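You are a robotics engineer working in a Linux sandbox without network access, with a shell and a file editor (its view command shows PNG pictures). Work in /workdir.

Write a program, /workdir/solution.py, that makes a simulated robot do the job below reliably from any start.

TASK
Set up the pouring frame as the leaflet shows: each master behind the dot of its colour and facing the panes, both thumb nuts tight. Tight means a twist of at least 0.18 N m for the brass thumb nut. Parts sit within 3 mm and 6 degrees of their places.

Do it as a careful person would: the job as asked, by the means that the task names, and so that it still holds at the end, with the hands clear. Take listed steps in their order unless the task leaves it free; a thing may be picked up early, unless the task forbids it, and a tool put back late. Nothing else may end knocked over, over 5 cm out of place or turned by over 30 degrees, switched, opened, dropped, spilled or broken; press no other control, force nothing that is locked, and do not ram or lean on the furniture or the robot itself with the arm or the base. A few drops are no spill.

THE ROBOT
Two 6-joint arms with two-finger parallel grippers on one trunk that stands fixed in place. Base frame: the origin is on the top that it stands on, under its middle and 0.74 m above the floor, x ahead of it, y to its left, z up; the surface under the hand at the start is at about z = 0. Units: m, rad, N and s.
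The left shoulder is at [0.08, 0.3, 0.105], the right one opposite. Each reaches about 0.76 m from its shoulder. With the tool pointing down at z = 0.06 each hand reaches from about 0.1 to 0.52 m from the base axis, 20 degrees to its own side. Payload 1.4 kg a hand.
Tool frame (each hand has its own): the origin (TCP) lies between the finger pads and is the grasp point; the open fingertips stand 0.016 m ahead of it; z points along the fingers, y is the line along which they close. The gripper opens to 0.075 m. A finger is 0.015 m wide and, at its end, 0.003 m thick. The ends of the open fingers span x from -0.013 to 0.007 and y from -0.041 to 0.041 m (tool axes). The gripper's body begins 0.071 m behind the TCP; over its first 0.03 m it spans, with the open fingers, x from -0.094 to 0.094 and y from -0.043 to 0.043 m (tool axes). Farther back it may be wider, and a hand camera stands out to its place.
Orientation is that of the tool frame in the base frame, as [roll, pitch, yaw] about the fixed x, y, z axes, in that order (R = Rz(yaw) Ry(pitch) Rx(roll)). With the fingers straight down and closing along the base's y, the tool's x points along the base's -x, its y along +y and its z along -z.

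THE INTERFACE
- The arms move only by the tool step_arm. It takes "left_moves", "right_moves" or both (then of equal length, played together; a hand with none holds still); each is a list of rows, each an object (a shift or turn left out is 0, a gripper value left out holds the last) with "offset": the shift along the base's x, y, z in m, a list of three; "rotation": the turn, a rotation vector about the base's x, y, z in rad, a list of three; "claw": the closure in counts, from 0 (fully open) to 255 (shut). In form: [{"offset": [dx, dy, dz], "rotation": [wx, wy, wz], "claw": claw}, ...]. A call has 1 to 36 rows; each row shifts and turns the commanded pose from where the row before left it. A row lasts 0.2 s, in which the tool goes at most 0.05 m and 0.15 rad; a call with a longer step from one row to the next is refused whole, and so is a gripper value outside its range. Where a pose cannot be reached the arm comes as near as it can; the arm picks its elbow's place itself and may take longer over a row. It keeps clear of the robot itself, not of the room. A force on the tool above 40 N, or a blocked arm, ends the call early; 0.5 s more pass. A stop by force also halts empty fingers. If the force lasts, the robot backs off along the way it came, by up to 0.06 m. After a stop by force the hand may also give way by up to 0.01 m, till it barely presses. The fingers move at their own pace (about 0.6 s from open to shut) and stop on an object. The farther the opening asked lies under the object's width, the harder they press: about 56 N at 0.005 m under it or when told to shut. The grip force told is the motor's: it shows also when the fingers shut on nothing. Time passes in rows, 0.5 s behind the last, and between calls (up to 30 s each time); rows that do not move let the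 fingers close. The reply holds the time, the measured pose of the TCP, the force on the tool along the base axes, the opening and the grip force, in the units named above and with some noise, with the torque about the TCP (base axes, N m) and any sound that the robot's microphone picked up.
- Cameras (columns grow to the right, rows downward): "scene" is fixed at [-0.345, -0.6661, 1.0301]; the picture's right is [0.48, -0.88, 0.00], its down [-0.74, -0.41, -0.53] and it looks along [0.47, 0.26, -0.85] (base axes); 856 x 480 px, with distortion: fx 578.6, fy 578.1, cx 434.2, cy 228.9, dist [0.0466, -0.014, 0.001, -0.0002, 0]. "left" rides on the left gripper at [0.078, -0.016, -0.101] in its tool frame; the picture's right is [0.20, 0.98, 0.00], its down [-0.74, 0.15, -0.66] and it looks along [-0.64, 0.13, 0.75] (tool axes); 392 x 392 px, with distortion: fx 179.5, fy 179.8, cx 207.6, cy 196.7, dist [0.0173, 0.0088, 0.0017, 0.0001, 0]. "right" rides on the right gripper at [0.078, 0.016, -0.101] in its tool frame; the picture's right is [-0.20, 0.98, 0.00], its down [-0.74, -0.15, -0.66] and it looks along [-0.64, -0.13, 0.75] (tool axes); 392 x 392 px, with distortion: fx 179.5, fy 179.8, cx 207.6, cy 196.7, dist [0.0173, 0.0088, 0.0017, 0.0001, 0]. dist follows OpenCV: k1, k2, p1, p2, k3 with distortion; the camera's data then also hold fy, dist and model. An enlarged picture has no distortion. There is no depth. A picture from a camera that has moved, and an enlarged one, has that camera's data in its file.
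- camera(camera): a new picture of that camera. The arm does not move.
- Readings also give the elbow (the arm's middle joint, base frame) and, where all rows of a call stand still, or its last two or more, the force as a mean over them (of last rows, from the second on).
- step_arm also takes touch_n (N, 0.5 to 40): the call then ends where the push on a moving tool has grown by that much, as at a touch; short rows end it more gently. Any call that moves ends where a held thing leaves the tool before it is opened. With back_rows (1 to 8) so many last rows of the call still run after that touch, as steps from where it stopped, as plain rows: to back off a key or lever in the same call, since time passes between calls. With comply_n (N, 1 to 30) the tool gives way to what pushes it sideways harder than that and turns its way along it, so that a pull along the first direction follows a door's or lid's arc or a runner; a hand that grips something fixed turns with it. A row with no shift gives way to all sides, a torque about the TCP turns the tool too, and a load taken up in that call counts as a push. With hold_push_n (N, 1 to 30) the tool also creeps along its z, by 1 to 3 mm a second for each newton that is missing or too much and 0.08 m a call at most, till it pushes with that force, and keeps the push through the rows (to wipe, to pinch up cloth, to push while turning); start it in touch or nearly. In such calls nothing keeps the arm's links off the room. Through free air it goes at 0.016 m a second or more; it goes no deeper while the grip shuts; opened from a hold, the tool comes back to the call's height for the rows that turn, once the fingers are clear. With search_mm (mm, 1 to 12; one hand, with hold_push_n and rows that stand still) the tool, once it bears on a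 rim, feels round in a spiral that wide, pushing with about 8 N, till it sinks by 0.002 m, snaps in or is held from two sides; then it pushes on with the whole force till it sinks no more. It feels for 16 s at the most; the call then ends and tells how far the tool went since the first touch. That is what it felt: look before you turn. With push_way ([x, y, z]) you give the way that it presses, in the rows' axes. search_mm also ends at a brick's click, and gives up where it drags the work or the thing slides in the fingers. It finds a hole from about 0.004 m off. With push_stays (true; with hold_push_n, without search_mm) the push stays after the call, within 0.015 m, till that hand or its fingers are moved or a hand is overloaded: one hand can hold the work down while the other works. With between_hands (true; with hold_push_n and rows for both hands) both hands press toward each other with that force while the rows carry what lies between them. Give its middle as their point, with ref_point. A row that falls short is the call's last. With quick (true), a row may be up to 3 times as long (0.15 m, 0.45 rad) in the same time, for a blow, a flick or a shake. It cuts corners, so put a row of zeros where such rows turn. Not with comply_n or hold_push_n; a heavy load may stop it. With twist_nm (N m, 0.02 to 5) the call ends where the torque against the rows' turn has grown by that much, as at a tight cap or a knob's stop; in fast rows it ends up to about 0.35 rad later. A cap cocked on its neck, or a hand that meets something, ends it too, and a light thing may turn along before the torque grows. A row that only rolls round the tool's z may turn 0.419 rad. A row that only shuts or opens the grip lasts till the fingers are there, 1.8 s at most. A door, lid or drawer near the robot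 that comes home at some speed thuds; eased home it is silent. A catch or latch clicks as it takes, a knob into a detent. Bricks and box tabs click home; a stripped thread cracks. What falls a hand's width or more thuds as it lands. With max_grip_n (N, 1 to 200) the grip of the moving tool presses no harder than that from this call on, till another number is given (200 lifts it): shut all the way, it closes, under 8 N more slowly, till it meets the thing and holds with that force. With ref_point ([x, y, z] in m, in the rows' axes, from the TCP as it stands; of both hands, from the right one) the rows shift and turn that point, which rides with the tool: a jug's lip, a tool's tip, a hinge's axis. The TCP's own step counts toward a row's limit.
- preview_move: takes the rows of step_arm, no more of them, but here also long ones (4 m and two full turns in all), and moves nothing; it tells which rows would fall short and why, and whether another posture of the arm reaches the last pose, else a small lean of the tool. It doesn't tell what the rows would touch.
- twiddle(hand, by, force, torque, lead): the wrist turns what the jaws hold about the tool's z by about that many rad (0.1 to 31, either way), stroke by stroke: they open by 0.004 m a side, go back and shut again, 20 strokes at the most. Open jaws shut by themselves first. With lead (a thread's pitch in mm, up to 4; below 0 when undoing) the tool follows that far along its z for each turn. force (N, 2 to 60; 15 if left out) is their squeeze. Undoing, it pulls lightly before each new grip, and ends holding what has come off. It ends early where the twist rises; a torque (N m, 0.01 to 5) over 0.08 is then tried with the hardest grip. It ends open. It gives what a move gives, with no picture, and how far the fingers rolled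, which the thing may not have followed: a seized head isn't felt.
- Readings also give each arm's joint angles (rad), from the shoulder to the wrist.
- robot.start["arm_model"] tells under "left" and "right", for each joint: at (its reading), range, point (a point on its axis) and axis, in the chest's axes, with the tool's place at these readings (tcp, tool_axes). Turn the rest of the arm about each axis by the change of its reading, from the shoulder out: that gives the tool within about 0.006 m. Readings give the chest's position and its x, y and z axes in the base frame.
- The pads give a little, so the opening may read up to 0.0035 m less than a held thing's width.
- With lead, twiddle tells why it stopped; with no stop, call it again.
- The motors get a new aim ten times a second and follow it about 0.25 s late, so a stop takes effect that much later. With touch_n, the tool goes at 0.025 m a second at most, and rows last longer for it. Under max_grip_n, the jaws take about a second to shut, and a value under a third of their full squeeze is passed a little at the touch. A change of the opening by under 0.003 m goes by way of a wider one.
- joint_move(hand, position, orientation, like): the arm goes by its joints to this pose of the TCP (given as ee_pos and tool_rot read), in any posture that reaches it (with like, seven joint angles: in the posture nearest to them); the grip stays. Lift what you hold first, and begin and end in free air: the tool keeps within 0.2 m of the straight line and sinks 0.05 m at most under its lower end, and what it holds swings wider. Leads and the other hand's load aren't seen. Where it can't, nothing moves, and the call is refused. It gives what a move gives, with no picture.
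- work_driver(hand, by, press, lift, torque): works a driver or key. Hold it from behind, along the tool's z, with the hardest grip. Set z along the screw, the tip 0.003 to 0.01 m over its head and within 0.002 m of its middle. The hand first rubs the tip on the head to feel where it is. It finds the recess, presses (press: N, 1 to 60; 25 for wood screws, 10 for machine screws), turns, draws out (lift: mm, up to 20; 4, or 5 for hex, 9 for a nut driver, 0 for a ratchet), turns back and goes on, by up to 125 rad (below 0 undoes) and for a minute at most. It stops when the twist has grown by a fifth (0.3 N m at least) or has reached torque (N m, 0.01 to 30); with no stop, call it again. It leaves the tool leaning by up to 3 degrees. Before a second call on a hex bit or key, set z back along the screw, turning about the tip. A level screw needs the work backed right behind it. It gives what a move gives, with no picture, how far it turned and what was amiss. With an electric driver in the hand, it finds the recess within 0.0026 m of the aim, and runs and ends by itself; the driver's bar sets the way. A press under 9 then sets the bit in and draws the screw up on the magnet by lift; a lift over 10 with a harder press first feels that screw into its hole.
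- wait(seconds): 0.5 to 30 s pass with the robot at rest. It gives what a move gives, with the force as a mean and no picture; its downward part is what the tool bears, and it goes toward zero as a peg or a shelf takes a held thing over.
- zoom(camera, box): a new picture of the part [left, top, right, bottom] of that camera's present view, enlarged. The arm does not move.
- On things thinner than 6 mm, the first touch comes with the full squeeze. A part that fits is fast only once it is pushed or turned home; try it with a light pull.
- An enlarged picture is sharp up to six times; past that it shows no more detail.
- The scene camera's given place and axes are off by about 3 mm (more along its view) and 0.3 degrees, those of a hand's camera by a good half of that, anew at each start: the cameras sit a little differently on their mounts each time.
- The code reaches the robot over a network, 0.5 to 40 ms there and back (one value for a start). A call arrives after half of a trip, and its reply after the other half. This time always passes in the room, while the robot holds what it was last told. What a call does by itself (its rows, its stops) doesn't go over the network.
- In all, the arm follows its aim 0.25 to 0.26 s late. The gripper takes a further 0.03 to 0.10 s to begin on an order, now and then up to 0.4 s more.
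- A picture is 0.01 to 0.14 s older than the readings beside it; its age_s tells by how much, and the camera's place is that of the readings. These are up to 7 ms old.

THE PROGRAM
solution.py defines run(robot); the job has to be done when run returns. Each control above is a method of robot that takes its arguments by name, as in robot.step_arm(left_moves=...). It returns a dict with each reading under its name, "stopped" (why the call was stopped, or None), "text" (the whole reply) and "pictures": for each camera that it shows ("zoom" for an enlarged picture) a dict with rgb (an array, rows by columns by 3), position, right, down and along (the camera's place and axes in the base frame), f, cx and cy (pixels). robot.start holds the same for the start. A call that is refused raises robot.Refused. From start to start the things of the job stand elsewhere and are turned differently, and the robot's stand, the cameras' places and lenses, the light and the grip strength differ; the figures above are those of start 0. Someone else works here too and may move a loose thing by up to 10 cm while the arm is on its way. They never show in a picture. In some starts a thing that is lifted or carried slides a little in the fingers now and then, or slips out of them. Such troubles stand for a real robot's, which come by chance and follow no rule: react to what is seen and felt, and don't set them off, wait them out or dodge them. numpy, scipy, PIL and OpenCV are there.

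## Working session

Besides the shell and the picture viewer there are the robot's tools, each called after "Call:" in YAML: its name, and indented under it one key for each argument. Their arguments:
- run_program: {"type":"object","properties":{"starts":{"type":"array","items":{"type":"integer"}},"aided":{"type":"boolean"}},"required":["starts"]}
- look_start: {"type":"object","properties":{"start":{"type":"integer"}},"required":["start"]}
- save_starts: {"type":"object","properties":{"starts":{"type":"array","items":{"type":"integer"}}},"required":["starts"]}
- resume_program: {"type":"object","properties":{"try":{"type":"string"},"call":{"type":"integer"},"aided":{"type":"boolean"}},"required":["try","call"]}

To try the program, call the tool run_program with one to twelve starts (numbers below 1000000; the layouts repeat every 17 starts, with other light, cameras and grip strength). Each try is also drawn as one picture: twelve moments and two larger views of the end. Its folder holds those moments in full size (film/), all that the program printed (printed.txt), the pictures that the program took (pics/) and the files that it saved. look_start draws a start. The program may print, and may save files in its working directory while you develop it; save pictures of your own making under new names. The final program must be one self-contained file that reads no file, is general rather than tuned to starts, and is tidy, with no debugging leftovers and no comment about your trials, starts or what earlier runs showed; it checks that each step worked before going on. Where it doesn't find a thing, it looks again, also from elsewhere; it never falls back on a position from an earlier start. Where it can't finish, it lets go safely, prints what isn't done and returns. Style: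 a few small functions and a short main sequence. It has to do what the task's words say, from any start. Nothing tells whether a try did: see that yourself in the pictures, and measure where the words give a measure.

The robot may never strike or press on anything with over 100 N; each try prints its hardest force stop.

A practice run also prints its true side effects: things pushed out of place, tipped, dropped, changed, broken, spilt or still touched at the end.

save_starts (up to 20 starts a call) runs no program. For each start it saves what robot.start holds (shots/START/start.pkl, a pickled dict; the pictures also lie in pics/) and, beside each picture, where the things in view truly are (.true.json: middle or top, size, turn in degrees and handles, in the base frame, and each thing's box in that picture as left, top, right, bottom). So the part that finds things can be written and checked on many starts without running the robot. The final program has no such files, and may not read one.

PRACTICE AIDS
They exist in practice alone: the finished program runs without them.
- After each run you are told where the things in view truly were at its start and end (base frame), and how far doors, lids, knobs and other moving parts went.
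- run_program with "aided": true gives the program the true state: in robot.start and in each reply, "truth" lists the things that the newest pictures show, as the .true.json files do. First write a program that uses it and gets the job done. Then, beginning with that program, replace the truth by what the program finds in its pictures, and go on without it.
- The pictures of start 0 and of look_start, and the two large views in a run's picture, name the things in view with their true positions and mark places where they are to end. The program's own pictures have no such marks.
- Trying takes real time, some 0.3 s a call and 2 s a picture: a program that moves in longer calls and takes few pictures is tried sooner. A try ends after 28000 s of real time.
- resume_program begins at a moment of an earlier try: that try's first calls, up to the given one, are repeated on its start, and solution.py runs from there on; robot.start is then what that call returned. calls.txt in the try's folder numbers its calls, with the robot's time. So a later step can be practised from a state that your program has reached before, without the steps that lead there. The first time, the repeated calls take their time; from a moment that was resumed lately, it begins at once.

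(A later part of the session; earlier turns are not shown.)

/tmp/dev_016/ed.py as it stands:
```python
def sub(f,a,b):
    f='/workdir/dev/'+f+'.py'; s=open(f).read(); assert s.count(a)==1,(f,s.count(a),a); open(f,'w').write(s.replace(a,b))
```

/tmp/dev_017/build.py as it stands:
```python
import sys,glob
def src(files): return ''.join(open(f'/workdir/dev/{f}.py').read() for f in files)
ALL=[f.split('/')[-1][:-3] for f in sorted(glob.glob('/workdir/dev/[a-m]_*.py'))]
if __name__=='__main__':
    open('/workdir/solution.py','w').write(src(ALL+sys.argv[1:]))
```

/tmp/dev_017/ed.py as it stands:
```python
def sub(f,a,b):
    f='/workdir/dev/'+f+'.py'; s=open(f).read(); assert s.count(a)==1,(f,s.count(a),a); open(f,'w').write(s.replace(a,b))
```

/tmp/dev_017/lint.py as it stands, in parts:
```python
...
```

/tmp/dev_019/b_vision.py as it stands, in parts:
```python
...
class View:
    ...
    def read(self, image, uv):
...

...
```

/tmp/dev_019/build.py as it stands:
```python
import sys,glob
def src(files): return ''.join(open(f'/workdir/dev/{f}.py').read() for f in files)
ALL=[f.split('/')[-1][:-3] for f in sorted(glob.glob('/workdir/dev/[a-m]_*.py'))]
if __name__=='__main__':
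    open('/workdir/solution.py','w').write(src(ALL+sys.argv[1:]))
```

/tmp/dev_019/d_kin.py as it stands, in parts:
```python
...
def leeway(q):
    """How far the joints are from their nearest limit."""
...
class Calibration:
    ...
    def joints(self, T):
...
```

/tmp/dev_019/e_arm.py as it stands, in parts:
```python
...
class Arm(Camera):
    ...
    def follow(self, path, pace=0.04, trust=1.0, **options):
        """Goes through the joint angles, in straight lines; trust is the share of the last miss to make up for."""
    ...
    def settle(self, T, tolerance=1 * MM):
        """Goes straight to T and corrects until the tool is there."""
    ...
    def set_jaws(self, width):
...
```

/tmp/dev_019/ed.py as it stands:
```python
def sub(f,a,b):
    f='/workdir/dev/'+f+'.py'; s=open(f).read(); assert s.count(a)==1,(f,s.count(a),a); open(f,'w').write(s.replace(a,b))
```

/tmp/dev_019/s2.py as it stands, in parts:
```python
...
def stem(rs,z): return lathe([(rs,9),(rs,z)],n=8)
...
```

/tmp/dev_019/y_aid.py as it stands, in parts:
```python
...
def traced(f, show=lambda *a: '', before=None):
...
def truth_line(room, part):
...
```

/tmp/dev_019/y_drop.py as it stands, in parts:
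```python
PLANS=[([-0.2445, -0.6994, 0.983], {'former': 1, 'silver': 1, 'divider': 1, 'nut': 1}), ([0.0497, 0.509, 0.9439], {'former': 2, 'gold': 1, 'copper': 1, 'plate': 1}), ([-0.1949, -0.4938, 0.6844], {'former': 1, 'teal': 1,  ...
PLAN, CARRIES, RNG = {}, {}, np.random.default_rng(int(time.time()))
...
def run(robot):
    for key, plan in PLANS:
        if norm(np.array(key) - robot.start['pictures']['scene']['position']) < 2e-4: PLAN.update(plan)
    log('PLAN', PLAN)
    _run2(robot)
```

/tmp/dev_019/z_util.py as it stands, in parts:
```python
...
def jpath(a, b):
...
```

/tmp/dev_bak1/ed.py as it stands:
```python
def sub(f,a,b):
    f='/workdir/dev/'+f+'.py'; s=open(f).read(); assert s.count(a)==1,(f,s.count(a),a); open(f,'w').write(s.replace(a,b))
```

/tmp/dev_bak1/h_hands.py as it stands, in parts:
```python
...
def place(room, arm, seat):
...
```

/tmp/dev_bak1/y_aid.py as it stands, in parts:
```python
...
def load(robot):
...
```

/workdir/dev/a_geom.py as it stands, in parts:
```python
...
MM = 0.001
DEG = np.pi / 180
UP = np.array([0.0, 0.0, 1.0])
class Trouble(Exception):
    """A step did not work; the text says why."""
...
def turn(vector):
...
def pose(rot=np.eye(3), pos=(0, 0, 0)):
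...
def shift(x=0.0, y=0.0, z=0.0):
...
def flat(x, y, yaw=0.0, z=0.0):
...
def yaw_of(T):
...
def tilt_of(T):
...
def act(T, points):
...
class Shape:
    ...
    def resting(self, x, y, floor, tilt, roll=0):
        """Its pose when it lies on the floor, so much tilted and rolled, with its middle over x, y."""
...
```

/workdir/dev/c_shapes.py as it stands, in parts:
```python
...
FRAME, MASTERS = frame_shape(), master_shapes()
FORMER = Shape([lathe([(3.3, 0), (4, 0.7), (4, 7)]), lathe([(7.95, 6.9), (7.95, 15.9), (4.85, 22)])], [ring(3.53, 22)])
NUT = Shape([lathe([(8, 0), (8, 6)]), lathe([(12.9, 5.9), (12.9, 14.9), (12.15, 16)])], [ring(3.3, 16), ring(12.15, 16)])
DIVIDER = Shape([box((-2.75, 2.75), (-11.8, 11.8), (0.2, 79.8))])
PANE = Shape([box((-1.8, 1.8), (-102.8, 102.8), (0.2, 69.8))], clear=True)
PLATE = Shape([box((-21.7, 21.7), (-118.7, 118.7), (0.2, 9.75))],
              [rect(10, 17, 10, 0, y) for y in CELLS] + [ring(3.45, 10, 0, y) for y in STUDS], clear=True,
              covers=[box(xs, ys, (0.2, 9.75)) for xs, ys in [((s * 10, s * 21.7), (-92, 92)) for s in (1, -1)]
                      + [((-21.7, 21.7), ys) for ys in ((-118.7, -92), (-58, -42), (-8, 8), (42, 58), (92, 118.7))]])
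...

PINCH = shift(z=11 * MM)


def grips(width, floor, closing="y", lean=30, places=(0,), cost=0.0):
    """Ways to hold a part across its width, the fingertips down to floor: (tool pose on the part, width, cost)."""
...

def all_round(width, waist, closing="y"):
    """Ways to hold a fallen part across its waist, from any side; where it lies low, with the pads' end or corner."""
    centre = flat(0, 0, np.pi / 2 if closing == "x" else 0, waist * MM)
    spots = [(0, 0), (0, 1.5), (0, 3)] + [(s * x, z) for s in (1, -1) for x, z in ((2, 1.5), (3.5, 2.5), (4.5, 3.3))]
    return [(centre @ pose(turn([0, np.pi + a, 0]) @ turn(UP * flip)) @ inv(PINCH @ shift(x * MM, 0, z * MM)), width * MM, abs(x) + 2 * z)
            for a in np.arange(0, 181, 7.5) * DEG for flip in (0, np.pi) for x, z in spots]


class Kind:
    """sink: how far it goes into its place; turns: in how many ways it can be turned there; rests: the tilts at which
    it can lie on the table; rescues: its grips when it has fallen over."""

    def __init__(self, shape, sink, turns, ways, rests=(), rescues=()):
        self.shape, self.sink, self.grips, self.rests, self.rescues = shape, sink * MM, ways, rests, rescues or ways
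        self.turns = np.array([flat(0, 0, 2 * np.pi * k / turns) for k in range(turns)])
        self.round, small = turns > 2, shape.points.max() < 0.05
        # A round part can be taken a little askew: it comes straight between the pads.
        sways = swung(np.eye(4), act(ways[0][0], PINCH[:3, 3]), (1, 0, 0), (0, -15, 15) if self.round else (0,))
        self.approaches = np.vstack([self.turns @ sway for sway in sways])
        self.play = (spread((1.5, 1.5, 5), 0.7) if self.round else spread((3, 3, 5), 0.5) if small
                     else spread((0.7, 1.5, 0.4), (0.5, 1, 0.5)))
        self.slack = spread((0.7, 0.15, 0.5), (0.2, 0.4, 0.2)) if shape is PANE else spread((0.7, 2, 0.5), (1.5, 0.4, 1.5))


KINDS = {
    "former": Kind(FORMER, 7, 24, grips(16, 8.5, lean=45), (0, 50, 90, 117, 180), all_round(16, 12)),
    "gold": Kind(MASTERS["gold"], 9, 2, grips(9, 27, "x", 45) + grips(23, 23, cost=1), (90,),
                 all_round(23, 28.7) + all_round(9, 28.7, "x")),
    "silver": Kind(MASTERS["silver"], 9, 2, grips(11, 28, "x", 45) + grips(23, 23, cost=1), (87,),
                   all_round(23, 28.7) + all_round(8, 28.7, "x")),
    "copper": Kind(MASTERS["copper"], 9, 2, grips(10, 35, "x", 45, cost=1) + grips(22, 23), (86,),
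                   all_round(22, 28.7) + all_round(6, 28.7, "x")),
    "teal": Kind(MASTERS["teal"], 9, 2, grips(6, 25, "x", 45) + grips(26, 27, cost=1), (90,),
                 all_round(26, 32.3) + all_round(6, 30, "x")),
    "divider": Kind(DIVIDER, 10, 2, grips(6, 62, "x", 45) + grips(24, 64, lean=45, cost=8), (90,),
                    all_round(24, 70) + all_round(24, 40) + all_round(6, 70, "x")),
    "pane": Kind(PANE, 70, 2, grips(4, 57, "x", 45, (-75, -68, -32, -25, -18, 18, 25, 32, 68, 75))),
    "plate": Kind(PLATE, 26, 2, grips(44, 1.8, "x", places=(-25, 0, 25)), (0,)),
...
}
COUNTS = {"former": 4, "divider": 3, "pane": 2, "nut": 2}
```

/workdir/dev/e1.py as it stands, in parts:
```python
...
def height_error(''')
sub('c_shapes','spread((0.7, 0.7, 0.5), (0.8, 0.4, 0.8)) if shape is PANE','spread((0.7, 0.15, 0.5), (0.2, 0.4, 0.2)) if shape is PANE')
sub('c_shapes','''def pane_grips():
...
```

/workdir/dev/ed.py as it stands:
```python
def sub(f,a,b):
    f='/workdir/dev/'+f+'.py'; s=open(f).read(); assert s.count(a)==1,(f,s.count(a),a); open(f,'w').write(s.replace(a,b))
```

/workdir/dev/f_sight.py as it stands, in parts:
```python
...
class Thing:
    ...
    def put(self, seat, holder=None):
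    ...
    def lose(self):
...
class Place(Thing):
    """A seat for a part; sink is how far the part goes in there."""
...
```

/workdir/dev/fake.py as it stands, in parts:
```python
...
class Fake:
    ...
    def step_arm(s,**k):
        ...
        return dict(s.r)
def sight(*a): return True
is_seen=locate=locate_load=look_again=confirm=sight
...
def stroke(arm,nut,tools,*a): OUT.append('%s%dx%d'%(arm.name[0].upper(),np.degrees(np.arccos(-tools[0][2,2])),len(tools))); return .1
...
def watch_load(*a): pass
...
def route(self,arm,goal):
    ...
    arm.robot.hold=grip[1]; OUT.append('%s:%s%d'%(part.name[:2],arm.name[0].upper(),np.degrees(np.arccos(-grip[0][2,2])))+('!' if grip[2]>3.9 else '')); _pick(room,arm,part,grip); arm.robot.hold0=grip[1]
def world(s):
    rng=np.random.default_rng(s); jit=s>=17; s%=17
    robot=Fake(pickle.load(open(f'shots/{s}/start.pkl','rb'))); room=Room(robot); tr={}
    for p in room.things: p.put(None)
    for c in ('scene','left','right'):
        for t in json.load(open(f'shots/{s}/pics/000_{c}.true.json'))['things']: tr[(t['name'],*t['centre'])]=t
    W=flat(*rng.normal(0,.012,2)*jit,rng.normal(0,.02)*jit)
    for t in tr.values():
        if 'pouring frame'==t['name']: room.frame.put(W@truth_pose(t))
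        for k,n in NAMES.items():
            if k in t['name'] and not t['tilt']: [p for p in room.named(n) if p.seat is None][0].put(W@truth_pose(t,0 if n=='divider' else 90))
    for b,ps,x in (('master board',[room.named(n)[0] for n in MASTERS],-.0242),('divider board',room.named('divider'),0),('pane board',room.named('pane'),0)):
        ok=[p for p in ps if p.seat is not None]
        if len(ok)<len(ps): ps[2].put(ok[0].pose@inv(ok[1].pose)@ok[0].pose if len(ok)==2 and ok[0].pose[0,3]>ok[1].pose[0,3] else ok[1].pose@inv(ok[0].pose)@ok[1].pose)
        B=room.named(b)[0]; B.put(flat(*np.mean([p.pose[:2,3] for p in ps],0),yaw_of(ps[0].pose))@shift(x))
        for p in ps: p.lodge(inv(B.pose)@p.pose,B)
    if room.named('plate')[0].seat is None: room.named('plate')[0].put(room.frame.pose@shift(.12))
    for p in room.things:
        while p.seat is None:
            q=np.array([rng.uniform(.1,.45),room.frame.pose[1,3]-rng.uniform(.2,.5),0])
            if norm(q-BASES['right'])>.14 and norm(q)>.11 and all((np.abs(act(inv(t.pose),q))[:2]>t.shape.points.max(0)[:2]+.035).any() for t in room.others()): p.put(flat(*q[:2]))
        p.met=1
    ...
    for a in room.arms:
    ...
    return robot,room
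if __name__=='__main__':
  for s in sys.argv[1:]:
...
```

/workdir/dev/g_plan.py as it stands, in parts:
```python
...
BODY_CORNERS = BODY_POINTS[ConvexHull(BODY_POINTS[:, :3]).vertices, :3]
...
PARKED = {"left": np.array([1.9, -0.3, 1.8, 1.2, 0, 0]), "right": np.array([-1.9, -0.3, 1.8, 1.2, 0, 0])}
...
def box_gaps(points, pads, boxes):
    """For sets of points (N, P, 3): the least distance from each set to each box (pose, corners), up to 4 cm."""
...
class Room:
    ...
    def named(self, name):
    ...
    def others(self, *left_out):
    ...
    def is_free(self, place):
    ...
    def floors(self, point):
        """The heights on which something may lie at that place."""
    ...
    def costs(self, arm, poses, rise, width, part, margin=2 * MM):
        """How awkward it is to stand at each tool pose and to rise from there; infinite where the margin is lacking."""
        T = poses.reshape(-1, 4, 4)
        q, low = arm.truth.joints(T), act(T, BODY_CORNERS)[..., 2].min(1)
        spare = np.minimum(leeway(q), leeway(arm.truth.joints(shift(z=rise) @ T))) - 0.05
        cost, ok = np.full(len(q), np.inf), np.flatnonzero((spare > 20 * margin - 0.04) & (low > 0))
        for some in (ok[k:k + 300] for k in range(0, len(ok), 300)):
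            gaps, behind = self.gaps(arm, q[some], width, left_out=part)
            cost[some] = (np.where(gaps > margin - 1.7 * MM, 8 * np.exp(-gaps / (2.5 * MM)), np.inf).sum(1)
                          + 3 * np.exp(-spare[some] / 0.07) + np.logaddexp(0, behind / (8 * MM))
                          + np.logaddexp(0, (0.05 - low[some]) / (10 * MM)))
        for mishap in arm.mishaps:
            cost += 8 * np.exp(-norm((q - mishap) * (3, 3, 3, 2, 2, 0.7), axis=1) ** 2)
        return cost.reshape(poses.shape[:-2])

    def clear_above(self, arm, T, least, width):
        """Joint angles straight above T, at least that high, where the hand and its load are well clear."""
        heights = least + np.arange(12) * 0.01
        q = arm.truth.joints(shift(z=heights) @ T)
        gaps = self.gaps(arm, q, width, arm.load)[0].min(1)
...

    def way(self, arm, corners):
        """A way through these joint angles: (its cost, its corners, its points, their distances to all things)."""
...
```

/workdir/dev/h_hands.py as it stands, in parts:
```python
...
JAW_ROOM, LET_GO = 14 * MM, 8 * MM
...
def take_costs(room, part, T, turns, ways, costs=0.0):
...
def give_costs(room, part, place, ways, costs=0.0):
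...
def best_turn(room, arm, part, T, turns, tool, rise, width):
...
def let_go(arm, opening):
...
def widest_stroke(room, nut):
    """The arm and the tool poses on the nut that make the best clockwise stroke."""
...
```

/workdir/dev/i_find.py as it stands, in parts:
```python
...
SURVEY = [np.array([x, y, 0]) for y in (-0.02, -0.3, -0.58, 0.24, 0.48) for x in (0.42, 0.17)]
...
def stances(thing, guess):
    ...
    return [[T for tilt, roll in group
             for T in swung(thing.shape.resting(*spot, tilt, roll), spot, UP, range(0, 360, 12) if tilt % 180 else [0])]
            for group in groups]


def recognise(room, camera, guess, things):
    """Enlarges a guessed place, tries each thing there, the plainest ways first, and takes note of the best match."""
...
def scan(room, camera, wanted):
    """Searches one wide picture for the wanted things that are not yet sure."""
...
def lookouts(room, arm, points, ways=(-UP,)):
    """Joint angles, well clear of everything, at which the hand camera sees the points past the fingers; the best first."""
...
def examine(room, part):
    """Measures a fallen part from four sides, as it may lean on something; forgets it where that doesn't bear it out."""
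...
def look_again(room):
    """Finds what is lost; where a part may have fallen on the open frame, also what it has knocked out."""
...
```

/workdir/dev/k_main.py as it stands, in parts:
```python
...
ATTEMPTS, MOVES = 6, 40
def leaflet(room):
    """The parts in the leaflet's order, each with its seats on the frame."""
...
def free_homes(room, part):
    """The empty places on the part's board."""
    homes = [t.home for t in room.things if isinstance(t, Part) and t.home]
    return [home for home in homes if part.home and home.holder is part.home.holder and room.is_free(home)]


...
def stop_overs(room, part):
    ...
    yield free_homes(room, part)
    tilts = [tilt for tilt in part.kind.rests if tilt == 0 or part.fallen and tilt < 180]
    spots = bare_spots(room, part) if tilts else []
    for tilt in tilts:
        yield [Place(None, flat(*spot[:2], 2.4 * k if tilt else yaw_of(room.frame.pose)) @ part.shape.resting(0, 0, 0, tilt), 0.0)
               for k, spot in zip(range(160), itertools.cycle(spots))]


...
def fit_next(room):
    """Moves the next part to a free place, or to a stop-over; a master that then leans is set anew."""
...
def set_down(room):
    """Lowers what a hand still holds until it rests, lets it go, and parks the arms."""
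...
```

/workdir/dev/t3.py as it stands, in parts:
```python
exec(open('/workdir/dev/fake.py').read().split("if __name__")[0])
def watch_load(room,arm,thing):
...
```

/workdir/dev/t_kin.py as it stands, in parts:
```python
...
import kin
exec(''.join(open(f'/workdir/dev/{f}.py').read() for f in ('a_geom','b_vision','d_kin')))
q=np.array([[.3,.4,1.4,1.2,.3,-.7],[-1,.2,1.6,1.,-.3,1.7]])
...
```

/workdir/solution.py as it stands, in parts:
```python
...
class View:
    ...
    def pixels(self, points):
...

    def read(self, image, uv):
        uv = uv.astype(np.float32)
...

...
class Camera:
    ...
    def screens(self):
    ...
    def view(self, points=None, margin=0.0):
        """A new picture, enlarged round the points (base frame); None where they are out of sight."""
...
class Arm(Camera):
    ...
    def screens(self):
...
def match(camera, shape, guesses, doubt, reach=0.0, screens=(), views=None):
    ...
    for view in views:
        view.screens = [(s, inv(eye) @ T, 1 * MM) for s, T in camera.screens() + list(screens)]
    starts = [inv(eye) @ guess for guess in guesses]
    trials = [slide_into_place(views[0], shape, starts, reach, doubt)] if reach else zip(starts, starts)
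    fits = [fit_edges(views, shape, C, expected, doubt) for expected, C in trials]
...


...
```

```bash
cd /workdir && cat > dev/t9.py <<'E'
exec(open('/workdir/dev/fake.py').read().split("if __name__")[0])
_nm=next_move
def next_move(room,parts,places):
    t=time.time(); r=_nm(room,parts,places); part,place,arm,grip=r
    c=(take_costs(room,part,part.pose,part.approaches,[grip]))[room.arms.index(arm),0],give_costs(room,part,place,[grip])[room.arms.index(arm),0]
    T=part.pose@best_turn(room,arm,part,part.pose,part.approaches,grip[0],.025,grip[1]+JAW_ROOM)@grip[0]
    U=place.pose@best_turn(room,arm,part,place.pose,part.kind.turns,grip[0],place.sink+.008,grip[1]+LET_GO)@grip[0]
    SEQ.append('%s %.0f>%.0f lean %.0f/%.0f own%.0f c%.0f/%.0f %s %.0fs;'%(arm.name[0],tilt_of(part.pose)/DEG,tilt_of(place.pose)/DEG,180-tilt_of(T)/DEG,180-tilt_of(U)/DEG,grip[2],*c,place.holder.name[:5] if place.holder else '',time.time()-t)); return r
SEQ=[]
for k in map(int,sys.argv[1:]):
    rng=np.random.default_rng(k); s=[0,1,3,4,5,6,7,8,9,10,11,12,14,15,16][k%15]
    robot,room=world(s); OUT.clear(); SEQ.clear()
    for a in room.arms: a.follow(jpath(a.q,PARKED[a.name]))
    name=['former','gold','divider','nut','copper','former','teal','silver'][k%8]
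    for n,seats in leaflet(room):
        if n==name: break
        for p,seat in zip(room.named(n),seats): p.put(seat,room.frame)
    part=room.named(name)[0]; a=part.pose[:3,3]; b=room.frame.pose[:3,3]; part.put(None)
    tilt=rng.choice([t for t in part.kind.rests if t])
    while True:
        p=a+(b-a)*rng.uniform()+rng.normal(0,.04,3); p[2]=0
        T=flat(*p[:2],rng.uniform(0,7))@part.shape.resting(0,0,room.floors(p)[-1]+.0002,tilt)
        if box_gaps(act(T,part.shape.skin)[None],np.zeros(len(part.shape.skin)),[(t.pose,c) for t in room.others() for c in t.shape.boxes]).min()>0 and norm(p)>.09: break
    part.put(T); z=room.floors(p)[-1]
    try:
        for _ in range(5):
            fit_next(room)
            if part.holder is room.frame: break
    except Trouble as e: SEQ.append('XXX %s'%e)
    print(k,name,(p[:2]*1e3).round(),'z%.0f'%(z*1e3),'t%d'%tilt,'OK' if part.holder is room.frame else 'FAIL',*SEQ,*[o for o in OUT if o[0]=='['],flush=True)
E
export OMP_NUM_THREADS=1 OPENBLAS_NUM_THREADS=1; (timeout 400 python3 dev/t9.py $(seq 0 15) > /tmp/f1.txt 2>&1 &  timeout 400 python3 dev/t9.py $(seq 16 31) > /tmp/f2.txt 2>&1; wait); cat /tmp/f1.txt /tmp/f2.txt | sed 's/ \+/ /g'
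```

```text
0 former [ 133. -389.] z0 t180 OK r 180>117 lean 30/33 own6 c11/5 40s; l 117>50 lean 27/40 own0 c5/5 29s; r 50>0 lean 35/15 own6 c5/6 frame 5s;
1 gold [354. 1.] z16 t90 FAIL XXX no hand can bring the gold to its place
2 divider [253. 219.] z0 t90 FAIL l 90>90 lean 0/0 own6 c8/8 20s; l 90>90 lean 0/0 own6 c8/8 18s; l 90>90 lean 0/0 own6 c8/8 17s; l 90>90 lean 0/0 own6 c8/8 17s; l 90>90 lean 0/0 own6 c8/8 19s;
3 nut [ 199. -101.] z0 t180 FAIL XXX no hand can bring the nut to its place
4 copper [ 268. -141.] z14 t86 OK r 86>0 lean 41/45 own8 c11/7 frame 0s;
5 former [269. 44.] z16 t117 OK r 117>50 lean 37/33 own0 c4/3 39s; l 50>0 lean 35/15 own6 c5/6 frame 7s;
6 teal [ 348. -132.] z0 t90 FAIL XXX no hand can bring the teal to its place
7 silver [272. 27.] z0 t87 OK r 87>87 lean 33/33 own11 c11/9 5s; l 87>0 lean 35/52 own8 c12/8 maste 0s; l 0>0 lean 30/30 own0 c0/2 frame 0s;
8 former [298. -32.] z0 t117 OK l 117>50 lean 42/25 own3 c10/5 29s; l 50>0 lean 35/15 own6 c5/6 frame 10s;
9 gold [361. 183.] z16 t90 FAIL XXX no hand can bring the gold to its place
10 divider [256. 309.] z0 t90 FAIL l 90>90 lean 23/23 own11 c17/11 5s; l 90>90 lean 0/0 own6 c8/8 16s; l 90>90 lean 0/0 own6 c8/8 11s; l 90>90 lean 0/0 own6 c8/8 12s; l 90>90 lean 0/0 own6 c8/8 11s;
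11 nut [298. -50.] z14 t50 OK l 50>0 lean 2/52 own0 c1/0 frame 4s;
12 copper [ 280. -121.] z14 t86 OK r 86>86 lean 4/4 own6 c6/7 5s; r 86>0 lean 34/52 own8 c11/8 frame 0s;
16 former [370. 42.] z0 t117 FAIL XXX no hand can bring the former to its place
17 gold [342. 10.] z16 t90 OK r 90>90 lean 0/0 own6 c11/6 3s; r 90>0 lean 30/60 own8 c11/8 frame 0s;
18 divider [298. 332.] z0 t90 FAIL l 90>90 lean 30/30 own11 c15/12 10s; r 90>90 lean 0/0 own6 c8/8 17s; r 90>90 lean 0/0 own6 c8/8 18s; r 90>90 lean 0/0 own6 c8/8 19s; r 90>90 lean 0/0 own6 c8/8 19s;
19 nut [238. 15.] z0 t90 OK l 90>0 lean 8/82 own11 c12/17 frame 3s;
20 copper [ 297. -278.] z14 t86 OK r 86>0 lean 41/45 own8 c11/9 frame 0s;
21 former [318. 114.] z16 t90 OK l 90>50 lean 15/25 own0 c9/4 40s; l 50>0 lean 35/15 own6 c5/6 frame 9s;
22 teal [280. -35.] z14 t90 OK l 90>0 lean 38/52 own11 c13/8 maste 1s; l 0>0 lean 30/30 own0 c0/1 frame 0s;
23 silver [ 270. -216.] z0 t87 FAIL r 87>87 lean 3/3 own6 c7/6 21s; r 87>87 lean 3/3 own6 c6/6 15s; r 87>87 lean 3/3 own6 c6/6 15s; r 87>87 lean 3/3 own6 c6/6 17s; r 87>87 lean 3/3 own6 c6/6 17s;
24 former [375. 122.] z16 t90 OK l 90>50 lean 17/33 own6 c11/7 21s; l 50>0 lean 35/15 own6 c5/6 frame 5s;
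25 gold [310. 5.] z14 t90 OK r 90>90 lean 30/30 own11 c10/9 6s; l 90>0 lean 30/60 own6 c13/6 frame 0s;
26 divider [140. 232.] z15 t90 FAIL XXX no hand can bring the divider to its place
27 nut [ 342. -166.] z0 t50 OK r 50>0 lean 16/60 own0 c6/0 frame 2s;
28 copper [ 329. -285.] z14 t86 OK r 86>86 lean 11/11 own6 c9/8 4s; l 86>0 lean 34/52 own8 c13/6 frame 0s; [o1 3 @97/98] [o1 2 @0/113]
```

```bash
cd /workdir && cat >> dev/ed.py <<'E'
def between(f,a,b,new):
    p='/workdir/dev/'+f+'.py'; s=open(p).read(); i=s.index(a); j=s.index(b,i) if b else len(s); open(p,'w').write(s[:i]+new+s[j:])
E
cat > /tmp/e3.py <<'E'
import sys; sys.path.insert(0,'/workdir/dev')
from ed import sub,between
between('c_shapes','def all_round','class Kind','''def all_round(width, waist, closing=(0, 0, 0), angles=np.arange(0, 181, 7.5)):
    """Ways to hold a fallen part across its waist, at these angles to its axis; where it lies low, with the pads' end
    or corner. The fingers close along its y, turned by the closing angles."""
    centre = pose(turn(np.array(closing) * DEG), UP * waist * MM)
    spots = [(0, 0), (0, 1.5), (0, 3)] + [(s * x, z) for s in (1, -1) for x, z in ((2, 1.5), (3.5, 2.5), (4.5, 3.3))]
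    return [(centre @ pose(turn([0, np.pi + a * DEG, 0]) @ turn(UP * flip)) @ inv(PINCH @ shift(x * MM, 0, z * MM)),
             width * MM, abs(x) + 2 * z) for a in angles for flip in (0, np.pi) for x, z in spots]


def master(name, ways, width, waist, thickness, rest):
    """A master that has fallen is held across its ring, either way, or is moved by its stem."""
    rescues = all_round(width, waist) + all_round(thickness, waist, FLATWISE) + all_round(4, 7, angles=STEEP)
    rescues += [way for a in (50, -50) for way in all_round(23, waist, (a, 0, 0), STEEP)] * (name != "teal")
    return Kind(MASTERS[name], 9, 2, ways, (rest,), rescues)


''')
between('c_shapes','KINDS = {','COUNTS =','''KINDS = {
    "former": Kind(FORMER, 7, 24, grips(16, 8.5, lean=45), (0, 50, 90, 117, 180), all_round(16, 12) + all_round(22, 11, (90, 0, 0), STEEP)),
    "gold": master("gold", grips(9, 27, "x", 45) + grips(23, 23, cost=1), 23, 28.7, 9, 90),
    "silver": master("silver", grips(11, 28, "x", 45) + grips(23, 23, cost=1), 23, 28.7, 8, 87),
    "copper": master("copper", grips(10, 35, "x", 45, cost=1) + grips(22, 23), 22, 28.7, 6, 86),
    "teal": master("teal", grips(6, 25, "x", 45) + grips(26, 27, cost=1), 26, 32.3, 6, 90),
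    "divider": Kind(DIVIDER, 10, 2, grips(6, 62, "x", 45) + grips(24, 64, lean=45, cost=8), (0, 90),
                    all_round(24, 70) + all_round(6, 70, FLATWISE) + all_round(24, 40, angles=STEEP) + all_round(24, 10, angles=STEEP)),
    "pane": Kind(PANE, 70, 2, grips(4, 57, "x", 45, (-75, -68, -32, -25, -18, 18, 25, 32, 68, 75))),
    "plate": Kind(PLATE, 26, 2, grips(44, 1.8, "x", places=(-25, 0, 25)), (0,)),
    "nut": Kind(NUT, 10.5, 24, grips(26, 4), (0, 50, 90, 104, 180), all_round(26, 11)),
}
''')
sub('c_shapes','''PINCH = shift(z=11 * MM)
''','''PINCH = shift(z=11 * MM)
FLATWISE, STEEP = (0, 0, 90), (60, 75, 90, 105, 120)
''')
between('g_plan','        T = poses.reshape(-1, 4, 4)','    def clear_above','''        T = poses.reshape(-1, 4, 4)
        cost, low = np.full(len(T), np.inf), act(T, BODY_CORNERS)[..., 2].min(1)
        ok = np.flatnonzero((low > 0) & (T[:, 2, 2] < 0))
        q = arm.truth.joints(T[ok])
        spare = np.minimum(leeway(q), leeway(arm.truth.joints(shift(z=rise) @ T[ok]))) - 0.05
        within = np.flatnonzero(spare > 20 * margin - 0.04)
        for k in (within[first:first + 300] for first in range(0, len(within), 300)):
            gaps, behind = self.gaps(arm, q[k], width, left_out=part)
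            cost[ok[k]] = (np.where(gaps > margin - 1.7 * MM, 8 * np.exp(-gaps / (2.5 * MM)), np.inf).sum(1)
                           + 3 * np.exp(-spare[k] / 0.07) + np.logaddexp(0, behind / (8 * MM))
                           + np.logaddexp(0, (0.05 - low[ok[k]]) / (10 * MM)))
        for mishap in arm.mishaps:
            cost[ok] += 8 * np.exp(-norm((q - mishap) * (3, 3, 3, 2, 2, 0.7), axis=1) ** 2)
        return cost.reshape(poses.shape[:-2])

''')
sub('k_main','''    """The empty places on the part's board."""
    homes = [t.home for t in room.things if isinstance(t, Part) and t.home]
    return [home for home in homes if part.home and home.holder is part.home.holder and room.is_free(home)]
''','''    """The empty places on the part's board; a master's hole takes it turned any way."""
    homes = [t.home for t in room.things if isinstance(t, Part) and t.home and part.home and t.home.holder is part.home.holder]
    return [Place(home.holder, home.seat @ flat(0, 0, yaw * DEG), home.sink) for home in homes if room.is_free(home)
            for yaw in (range(0, 180, 20) if part.name in MASTERS else [0])]
''')
sub('k_main','''if tilt == 0 or part.fallen and tilt < 180]''','''if -100 < tilt - tilt_of(part.pose) / DEG < 45 and tilt < 180]''')
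sub('k_main','2.4 * k if tilt else yaw_of(room.frame.pose))','yaw_of(room.frame.pose) + 2.4 * k * part.fallen)')
sub('i_find','range(0, 360, 12) if tilt % 180 else [0])]','range(0, 360, 12) if tilt % 180 or not thing.kind.round else [0])]')
E
python3 /tmp/e3.py; export OMP_NUM_THREADS=1 OPENBLAS_NUM_THREADS=1; (timeout 500 python3 dev/t9.py $(seq 0 15) > /tmp/f1.txt 2>&1 &  timeout 500 python3 dev/t9.py $(seq 16 31) > /tmp/f2.txt 2>&1; wait); cat /tmp/f1.txt /tmp/f2.txt | sed 's/ \+/ /g; s/lean //g' | cut -c1-200
```

```text
0 former [ 133. -389.] z0 t180 OK r 180>117 30/33 own6 c11/5 17s; l 117>50 27/40 own0 c5/5 14s; r 50>0 35/15 own6 c5/6 frame 5s;
1 gold [354. 1.] z16 t90 OK l 90>0 30/71 own6 c13/17 frame 1s;
2 divider [253. 219.] z0 t90 OK l 90>0 30/60 own11 c13/7 3s; l 0>0 15/15 own0 c0/1 frame 0s;
3 nut [ 199. -101.] z0 t180 OK r 180>104 30/46 own6 c11/6 16s; l 104>0 44/60 own0 c4/1 frame 1s;
4 copper [ 268. -141.] z14 t86 OK r 86>0 41/45 own8 c11/7 frame 1s;
5 former [269. 44.] z16 t117 OK r 117>50 37/33 own0 c4/3 26s; l 50>0 35/15 own6 c5/6 frame 5s;
6 teal [ 348. -132.] z0 t90 FAIL XXX no hand can bring the teal to its place
7 silver [272. 27.] z0 t87 OK l 87>87 3/3 own6 c7/7 8s; r 87>0 35/52 own8 c13/8 maste 1s; l 0>0 30/30 own0 c0/2 frame 0s;
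8 former [298. -32.] z0 t117 OK l 117>50 42/25 own3 c10/5 21s; l 50>0 35/15 own6 c5/6 frame 7s;
9 gold [361. 183.] z16 t90 OK l 90>90 0/0 own6 c7/6 10s; l 90>0 30/60 own8 c11/8 frame 1s;
10 divider [256. 309.] z0 t90 OK l 90>90 30/30 own11 c22/12 5s; l 90>0 30/60 own11 c12/8 2s; l 0>0 15/15 own0 c0/1 frame 0s; l 0>0 8/8 own0 c0/2 frame 0s;
11 nut [298. -50.] z14 t50 OK l 50>0 2/52 own0 c1/0 frame 3s;
12 copper [ 280. -121.] z14 t86 OK r 86>86 4/4 own6 c6/7 18s; r 86>0 34/52 own8 c11/8 frame 1s;
13 former [412. -30.] z0 t180 OK l 180>117 30/33 own3 c7/7 51s; l 117>50 27/40 own0 c5/5 19s; r 50>0 35/15 own6 c5/6 frame 6s;
14 teal [248. 73.] z16 t90 OK r 90>90 0/0 own6 c11/8 32s; r 90>0 45/45 own11 c15/9 maste 2s; r 0>0 8/8 own0 c0/1 frame 0s;
15 silver [ 292. -422.] z0 t87 OK r 87>0 42/45 own11 c27/10 maste 1s; r 0>0 0/0 own0 c0/0 frame 0s;
16 former [370. 42.] z0 t117 FAIL XXX no hand can bring the former to its place
17 gold [342. 10.] z16 t90 OK r 90>90 0/0 own6 c11/6 9s; r 90>0 30/60 own8 c11/8 frame 1s;
18 divider [298. 332.] z0 t90 OK l 90>90 30/30 own11 c12/12 5s; r 90>0 38/52 own11 c13/7 3s; l 0>0 15/15 own0 c0/1 frame 0s; l 0>0 15/15 own0 c0/2 frame 0s; l 0>0 8/8 own0 c0/2 frame 0s;
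19 nut [238. 15.] z0 t104 OK l 104>90 17/23 own6 c8/4 22s; l 90>0 30/60 own0 c1/1 frame 2s;
20 copper [ 297. -278.] z14 t86 OK r 86>0 41/45 own8 c11/9 frame 0s;
21 former [318. 114.] z16 t90 OK l 90>50 15/25 own0 c9/4 28s; l 50>0 35/15 own6 c5/6 frame 6s;
22 teal [280. -35.] z14 t90 OK l 90>0 38/52 own11 c13/8 maste 1s; l 0>0 30/30 own0 c0/1 frame 0s;
23 silver [ 270. -216.] z0 t87 FAIL r 87>87 3/3 own6 c7/6 9s; r 87>87 3/3 own6 c6/6 12s; r 87>87 3/3 own6 c6/6 13s; r 87>87 3/3 own6 c6/6 11s; r 87>87 3/3 own6 c6/6 11s;
24 former [375. 122.] z16 t90 OK l 90>50 17/33 own6 c11/7 17s; l 50>0 35/15 own6 c5/6 frame 4s;
25 gold [310. 5.] z14 t90 OK r 90>90 0/0 own6 c10/6 15s; l 90>0 30/60 own8 c11/8 frame 1s;
26 divider [140. 232.] z15 t90 FAIL XXX no hand can bring the divider to its place
27 nut [ 342. -166.] z0 t50 OK r 50>0 16/60 own0 c6/0 frame 2s;
28 copper [ 329. -285.] z14 t86 OK r 86>86 4/4 own6 c8/8 13s; r 86>0 26/60 own8 c11/8 frame 1s;
29 former [320. -29.] z0 t180 OK r 180>117 38/26 own0 c4/5 106s; r 117>50 20/47 own0 c4/7 23s; l 50>0 29/22 own6 c7/7 frame 6s;
30 teal [ 222. -247.] z16 t90 OK r 90>90 30/30 own11 c18/13 17s; r 90>0 45/45 own11 c15/9 maste 1s; r 0>0 0/0 own0 c0/0 frame 0s; [p2 1 @102/103]
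31 silver [ 346. -180.] z14 t87 OK r 87>87 28/28 own11 c10/10 7s; l 87>0 35/52 own8 c12/8 maste 1s; r 0>0 30/30 own0 c0/1 frame 0s;
```

```bash
cd /workdir && cat > dev/mkdrop.py <<'E'
import pickle,sys
F=dict(drop={'former':[1,2,4],'nut':[1,2]},skip=['gold','silver','copper','teal','divider','pane'])
M=lambda *n: dict(drop={k:[1] for k in n},skip=['divider','pane','plate','nut'])
D=dict(drop={'divider':[1,2,3],'plate':[1]},skip=['pane','nut'])
P={0:F,3:F,6:dict(F,undo=1),1:M('silver','gold','teal'),4:M('gold','copper','teal'),7:M('silver','copper','teal'),9:M('silver','gold','copper'),10:M('silver','gold','copper','teal'),2:D,5:D,8:D,11:D}
L=[(list(map(float,pickle.load(open(f'shots/{s}/start.pkl','rb'))['pictures']['scene']['position'])),p) for s,p in P.items()]
open('dev/y_drop.py','w').write('\nPLANS=%r\n'%L+'''PLAN, CARRIES, RNG, GONE, SEEN_PARTS = {}, {}, np.random.default_rng(int(time.time() * 1e3) % 10**9), [], []
_put_in, _run2, _tighten, _open, _find = put_in, run, tighten, open_steps, find
def put_in(room, arm, place):
    part = arm.load
    if PLAN and part not in SEEN_PARTS:
        SEEN_PARTS.append(part); CARRIES[part.name] = CARRIES.get(part.name, 0) + 1
        if CARRIES[part.name] in PLAN['drop'].get(part.name, []):
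            turned = best_turn(room, arm, part, place.pose, part.kind.turns, inv(part.seat), place.sink + 0.008, arm.width + LET_GO)
            path, pace = room.route(arm, room.clear_above(arm, place.pose @ turned @ inv(part.seat), place.sink + 0.02, arm.width))
            k = max(2, int(len(path) * RNG.uniform(0.1, 0.9)))
            arm.follow(path[:k], pace[:k])
            log('!! DEV DROP', part.name, (part.pose[:3, 3] * 1e3).round(), 't', LAST.get('time_s'))
            arm.robot.step_arm(**{arm.name + '_moves': [{'claw': int(255 * (1 - (arm.width + .012) / .075))}]})
            arm.set_jaws(0)
    return _put_in(room, arm, place)
def open_steps(room):
    if not PLAN: return _open(room)
    steps = [(n, [p for p in ps if not any(g == n and abs(y - p.seat[1, 3]) < .003 or g == 'former' and n in MASTERS and abs(y - p.seat[1, 3]) < .003 for g, y in GONE)]) for n, ps in _open(room) if n not in PLAN['skip']]
    return [s for s in steps if s[1]] if LAST['time_s'] < 3000 else []
def find(room, wanted):
    global SURVEY
    keep = SURVEY
    if PLAN and wanted[0].near is not None: SURVEY = sorted(keep, key=lambda s: norm(s - wanted[0].near))[:2]
    try: _find(room, wanted)
    finally: SURVEY = keep
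_assemble = assemble
def assemble(room):
    global ATTEMPTS
    if not PLAN: return _assemble(room)
    n, last = 0, None
    while open_steps(room):
        name, places = open_steps(room)[0]
        n, last = (n + 1 if last == (name, len(places)) else 0), (name, len(places))
        try:
            if n > 5: raise Trouble('too many moves')
            for attempt in range(5):
                try:
                    if attempt: empty_hands(room); look_again(room)
                    fit_next(room); break
                except Trouble as e:
                    if attempt == 4 or attempt and ('not found' in str(e) or 'no hand' in str(e)): raise
                    for a in room.arms: a.mishaps.append(a.q)
        except Trouble as e:
            name, places = open_steps(room)[0] if open_steps(room) else (name, places)
            log('!! GAVE UP', name, e); GONE.append((name, places[0].seat[1, 3]))
            if name == 'plate': PLAN['skip'].append('nut')
            try: empty_hands(room)
            except Trouble: set_down(room)
            for t in room.named(name):
                if t.holder is None and (not t.known or t.fallen): t.met, t.name = 0.9, 'junk'; break
        for a in room.arms: a.mishaps.clear()
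def tighten(room, nut):
    if PLAN and ('undo' not in PLAN or nut.holder is not room.frame): return
    _tighten(room, nut)
    if PLAN:
        arm, tools = widest_stroke(room, nut)
        for twist in (0.18, 0.24, 0.3, 0.4):
            arm.settle(shift(z=20 * MM) @ nut.pose @ tools[-1]); sight(room, arm, room.frame)
            r = stroke(arm, nut, tools[::-1][:4], 0.006, twist); log('!! UNDO', twist, r and r / DEG)
            if r is None: break
        let_go(arm, arm.width)
def run(robot):
    for key, plan in PLANS:
        if norm(np.array(key) - robot.start['pictures']['scene']['position']) < 2e-4: PLAN.update(plan)
    log('PLAN', PLAN)
    _run2(robot)
''')
E
python3 dev/mkdrop.py; python3 - <<'E'
import sys; sys.path.insert(0,'/workdir/dev')
from ed import sub
sub('y_aid',"fit_one, tighten, empty_hands, move = traced(fit_one),","""examine = traced(examine, lambda r, room, part: '%s met %.0f ' % (part.name, part.met) + (truth_line(room, part) + ' mytilt %.0f' % (tilt_of(part.pose) / DEG) if part.known else ''), lambda *a: '  examine t %s' % LAST.get('time_s'))
check_frame = traced(check_frame, lambda r, room: str([t.name for t in room.things if not t.known]), lambda *a: '  check_frame')
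detour = traced(detour, lambda r, *a: 'cost %.0f tilt %.0f at %s' % (r[0].min(), tilt_of(r[1].pose) / DEG, (r[1].pose[:3, 3] * 1e3).round()))
fit_next, tighten, empty_hands, move = traced(fit_next),""")
sub('y_aid',"""        if not t.holder: log('  found',""","""        if not t.holder and (t.near is not None or not LAST.get('surveyed')): log('  found',""")
sub('y_aid',"""    return 't %s' % LAST.get('time_s')
survey""","""    LAST['surveyed'] = 1
    return 't %s' % LAST.get('time_s')
survey""")
sub('y_aid',"""    if views[0]: pickle.dump(""","""    if met < .45 and len(guesses) > 9: return T, info, met
    if views[0]: pickle.dump(""")
sub('y_aid',"""T, met), DUMP)""","""T, met, NPIC[0]), DUMP)""")
sub('lib',"""screens,T,met=r
""","""screens,T,met=r[:12]; n=r[12] if len(r)>12 else n
""")
E
python3 dev/build.py z_util y_aid y_drop && python3 dev/lint.py; grep -n "junk\|t.name\b" dev/i_find.py | head -20
```

```text
unused jpath
unused json
unused os
1951 lines; longest 1500
73:    patches = shows_colour_of(part.name, tint)
94:        if part.near is None and any(t.name != "plate" for t in room.slabs_under(spot, 5 * MM)):
156:    clashes = [t for t in close if t is not thing and t.holder is None and (t.name in BOARDS) == (name in BOARDS) and t.name != "plate"]
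169:    for thing in [t for t in wanted if t.name in SLAB_TINTS and not t.sure]:
171:            taken = any(t.met > 0.9 and t.name != "plate" for t in room.slabs_under(guess[:3, 3], 5 * MM))
174:    parts = list({t.name: t for t in wanted if t.name not in SLAB_TINTS and not t.sure}.values())
277:        if part.holder is room.frame and part.name in ("former", *MASTERS):
366:    room.back = max(act(t.pose, t.shape.points)[:, 0].max() for t in room.others() if t.name in SLAB_TINTS) + 0.02
```

```bash
cd /workdir && cat > dev/t10.py <<'E'
src_=open('/workdir/dev/fake.py').read()
exec(src_.split("def sight(*a)")[0]); exec(src_[src_.index('def world'):src_.index('if __name__')])
def zoom(s,camera,box):
    p=dict(s.start['pictures'][camera]); return {'pictures':{'zoom':p}}
Fake.zoom=zoom
robot,room=world(0)
for a in room.arms: a.follow(jpath(a.q,PARKED[a.name]))
print(room.frame.pose[:3,3])
for n in ('former','silver','divider','nut'):
    p=room.named(n)[0]; T=p.pose; p.lose(); t=time.time()
    scan(room,room.scene,[p]); print(n,p.met,time.time()-t)
    recognise(room,room.scene,flat(*T[:2,3]),[p]); print(n,p.met,time.time()-t)
    p.put(p.shape.resting(.3,-.1,0,90)); examine(room,p); print(p.met,time.time()-t); p.put(T); p.met=1
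room.named('former')[1].put(shift(0,.025,.009),room.frame); p=room.named('gold')[0]; p.put(room.frame.pose); p.lose(); SURVEY=SURVEY[:1]; look_again(room)
a=room.arms[1]; a.load=room.named('pane')[0]; a.load.put(inv(a.load.kind.grips[50][0]),a); sight=lambda *a:0; is_sighted=lambda *a:1; watch_load(room,a,room.frame); print('ok')
print(len(lookouts(room,a,act(room.frame.pose,FRAME.boxes[0]))))
E
python3 dev/t10.py
```

```text
[ 0.26 -0.27  0.  ]
former 0.9179452372136263 1.6833007335662842
former 0.9179452372136263 7.736491680145264
0.0 10.223974227905273
silver 1.0 5.474589586257935
silver 1.0 11.609062671661377
0.0 13.836803674697876
divider 0.9201770344904747 93.6598789691925
divider 0.9201770344904747 102.71976923942566
0.0 104.66453051567078
nut 1.0 1.8660225868225098
nut 1.0 3.3829212188720703
0.0 5.936315059661865
ok
359
```

```bash
cd /workdir && python3 - <<'E'
import sys; sys.path.insert(0,'/workdir/dev')
from ed import sub
sub('f_sight','''        view.screens = [(s, inv(eye) @ T, 1 * MM) for s, T in camera.screens() + list(screens)]
''','''        view.screens = [(s, inv(eye) @ T, 1 * MM) for s, T in camera.screens() + list(screens)
                        if view.overlaps(act(inv(eye) @ T, s.points))]
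''')
sub('b_vision','''    def read(self, image, uv):''','''    def overlaps(self, points):
        uv = self.pixels(points)
        return (uv.max(0) > 0).all() and (uv.min(0) < self.rgb.shape[1::-1]).all()

    def read(self, image, uv):''')
E
python3 dev/t10.py; python3 dev/build.py z_util y_aid y_drop && python3 dev/lint.py; head -12 solution.py | grep -c THREADS; python3 -c "import cv2; print(cv2.getNumThreads())"
```

```text
[ 0.26 -0.27  0.  ]
former 0.9179452372136263 1.6808421611785889
former 0.9179452372136263 7.7836809158325195
0.0 10.697250604629517
silver 1.0 5.195034503936768
silver 1.0 10.51510763168335
0.0 13.151705741882324
divider 0.9201770344904747 99.77795147895813
divider 0.9201770344904747 110.94348096847534
0.0 114.01001358032227
nut 1.0 2.522618293762207
nut 1.0 4.496660470962524
0.0 7.655853271484375
ok
359
unused jpath
unused json
unused os
1956 lines; longest 1500
0
2
```

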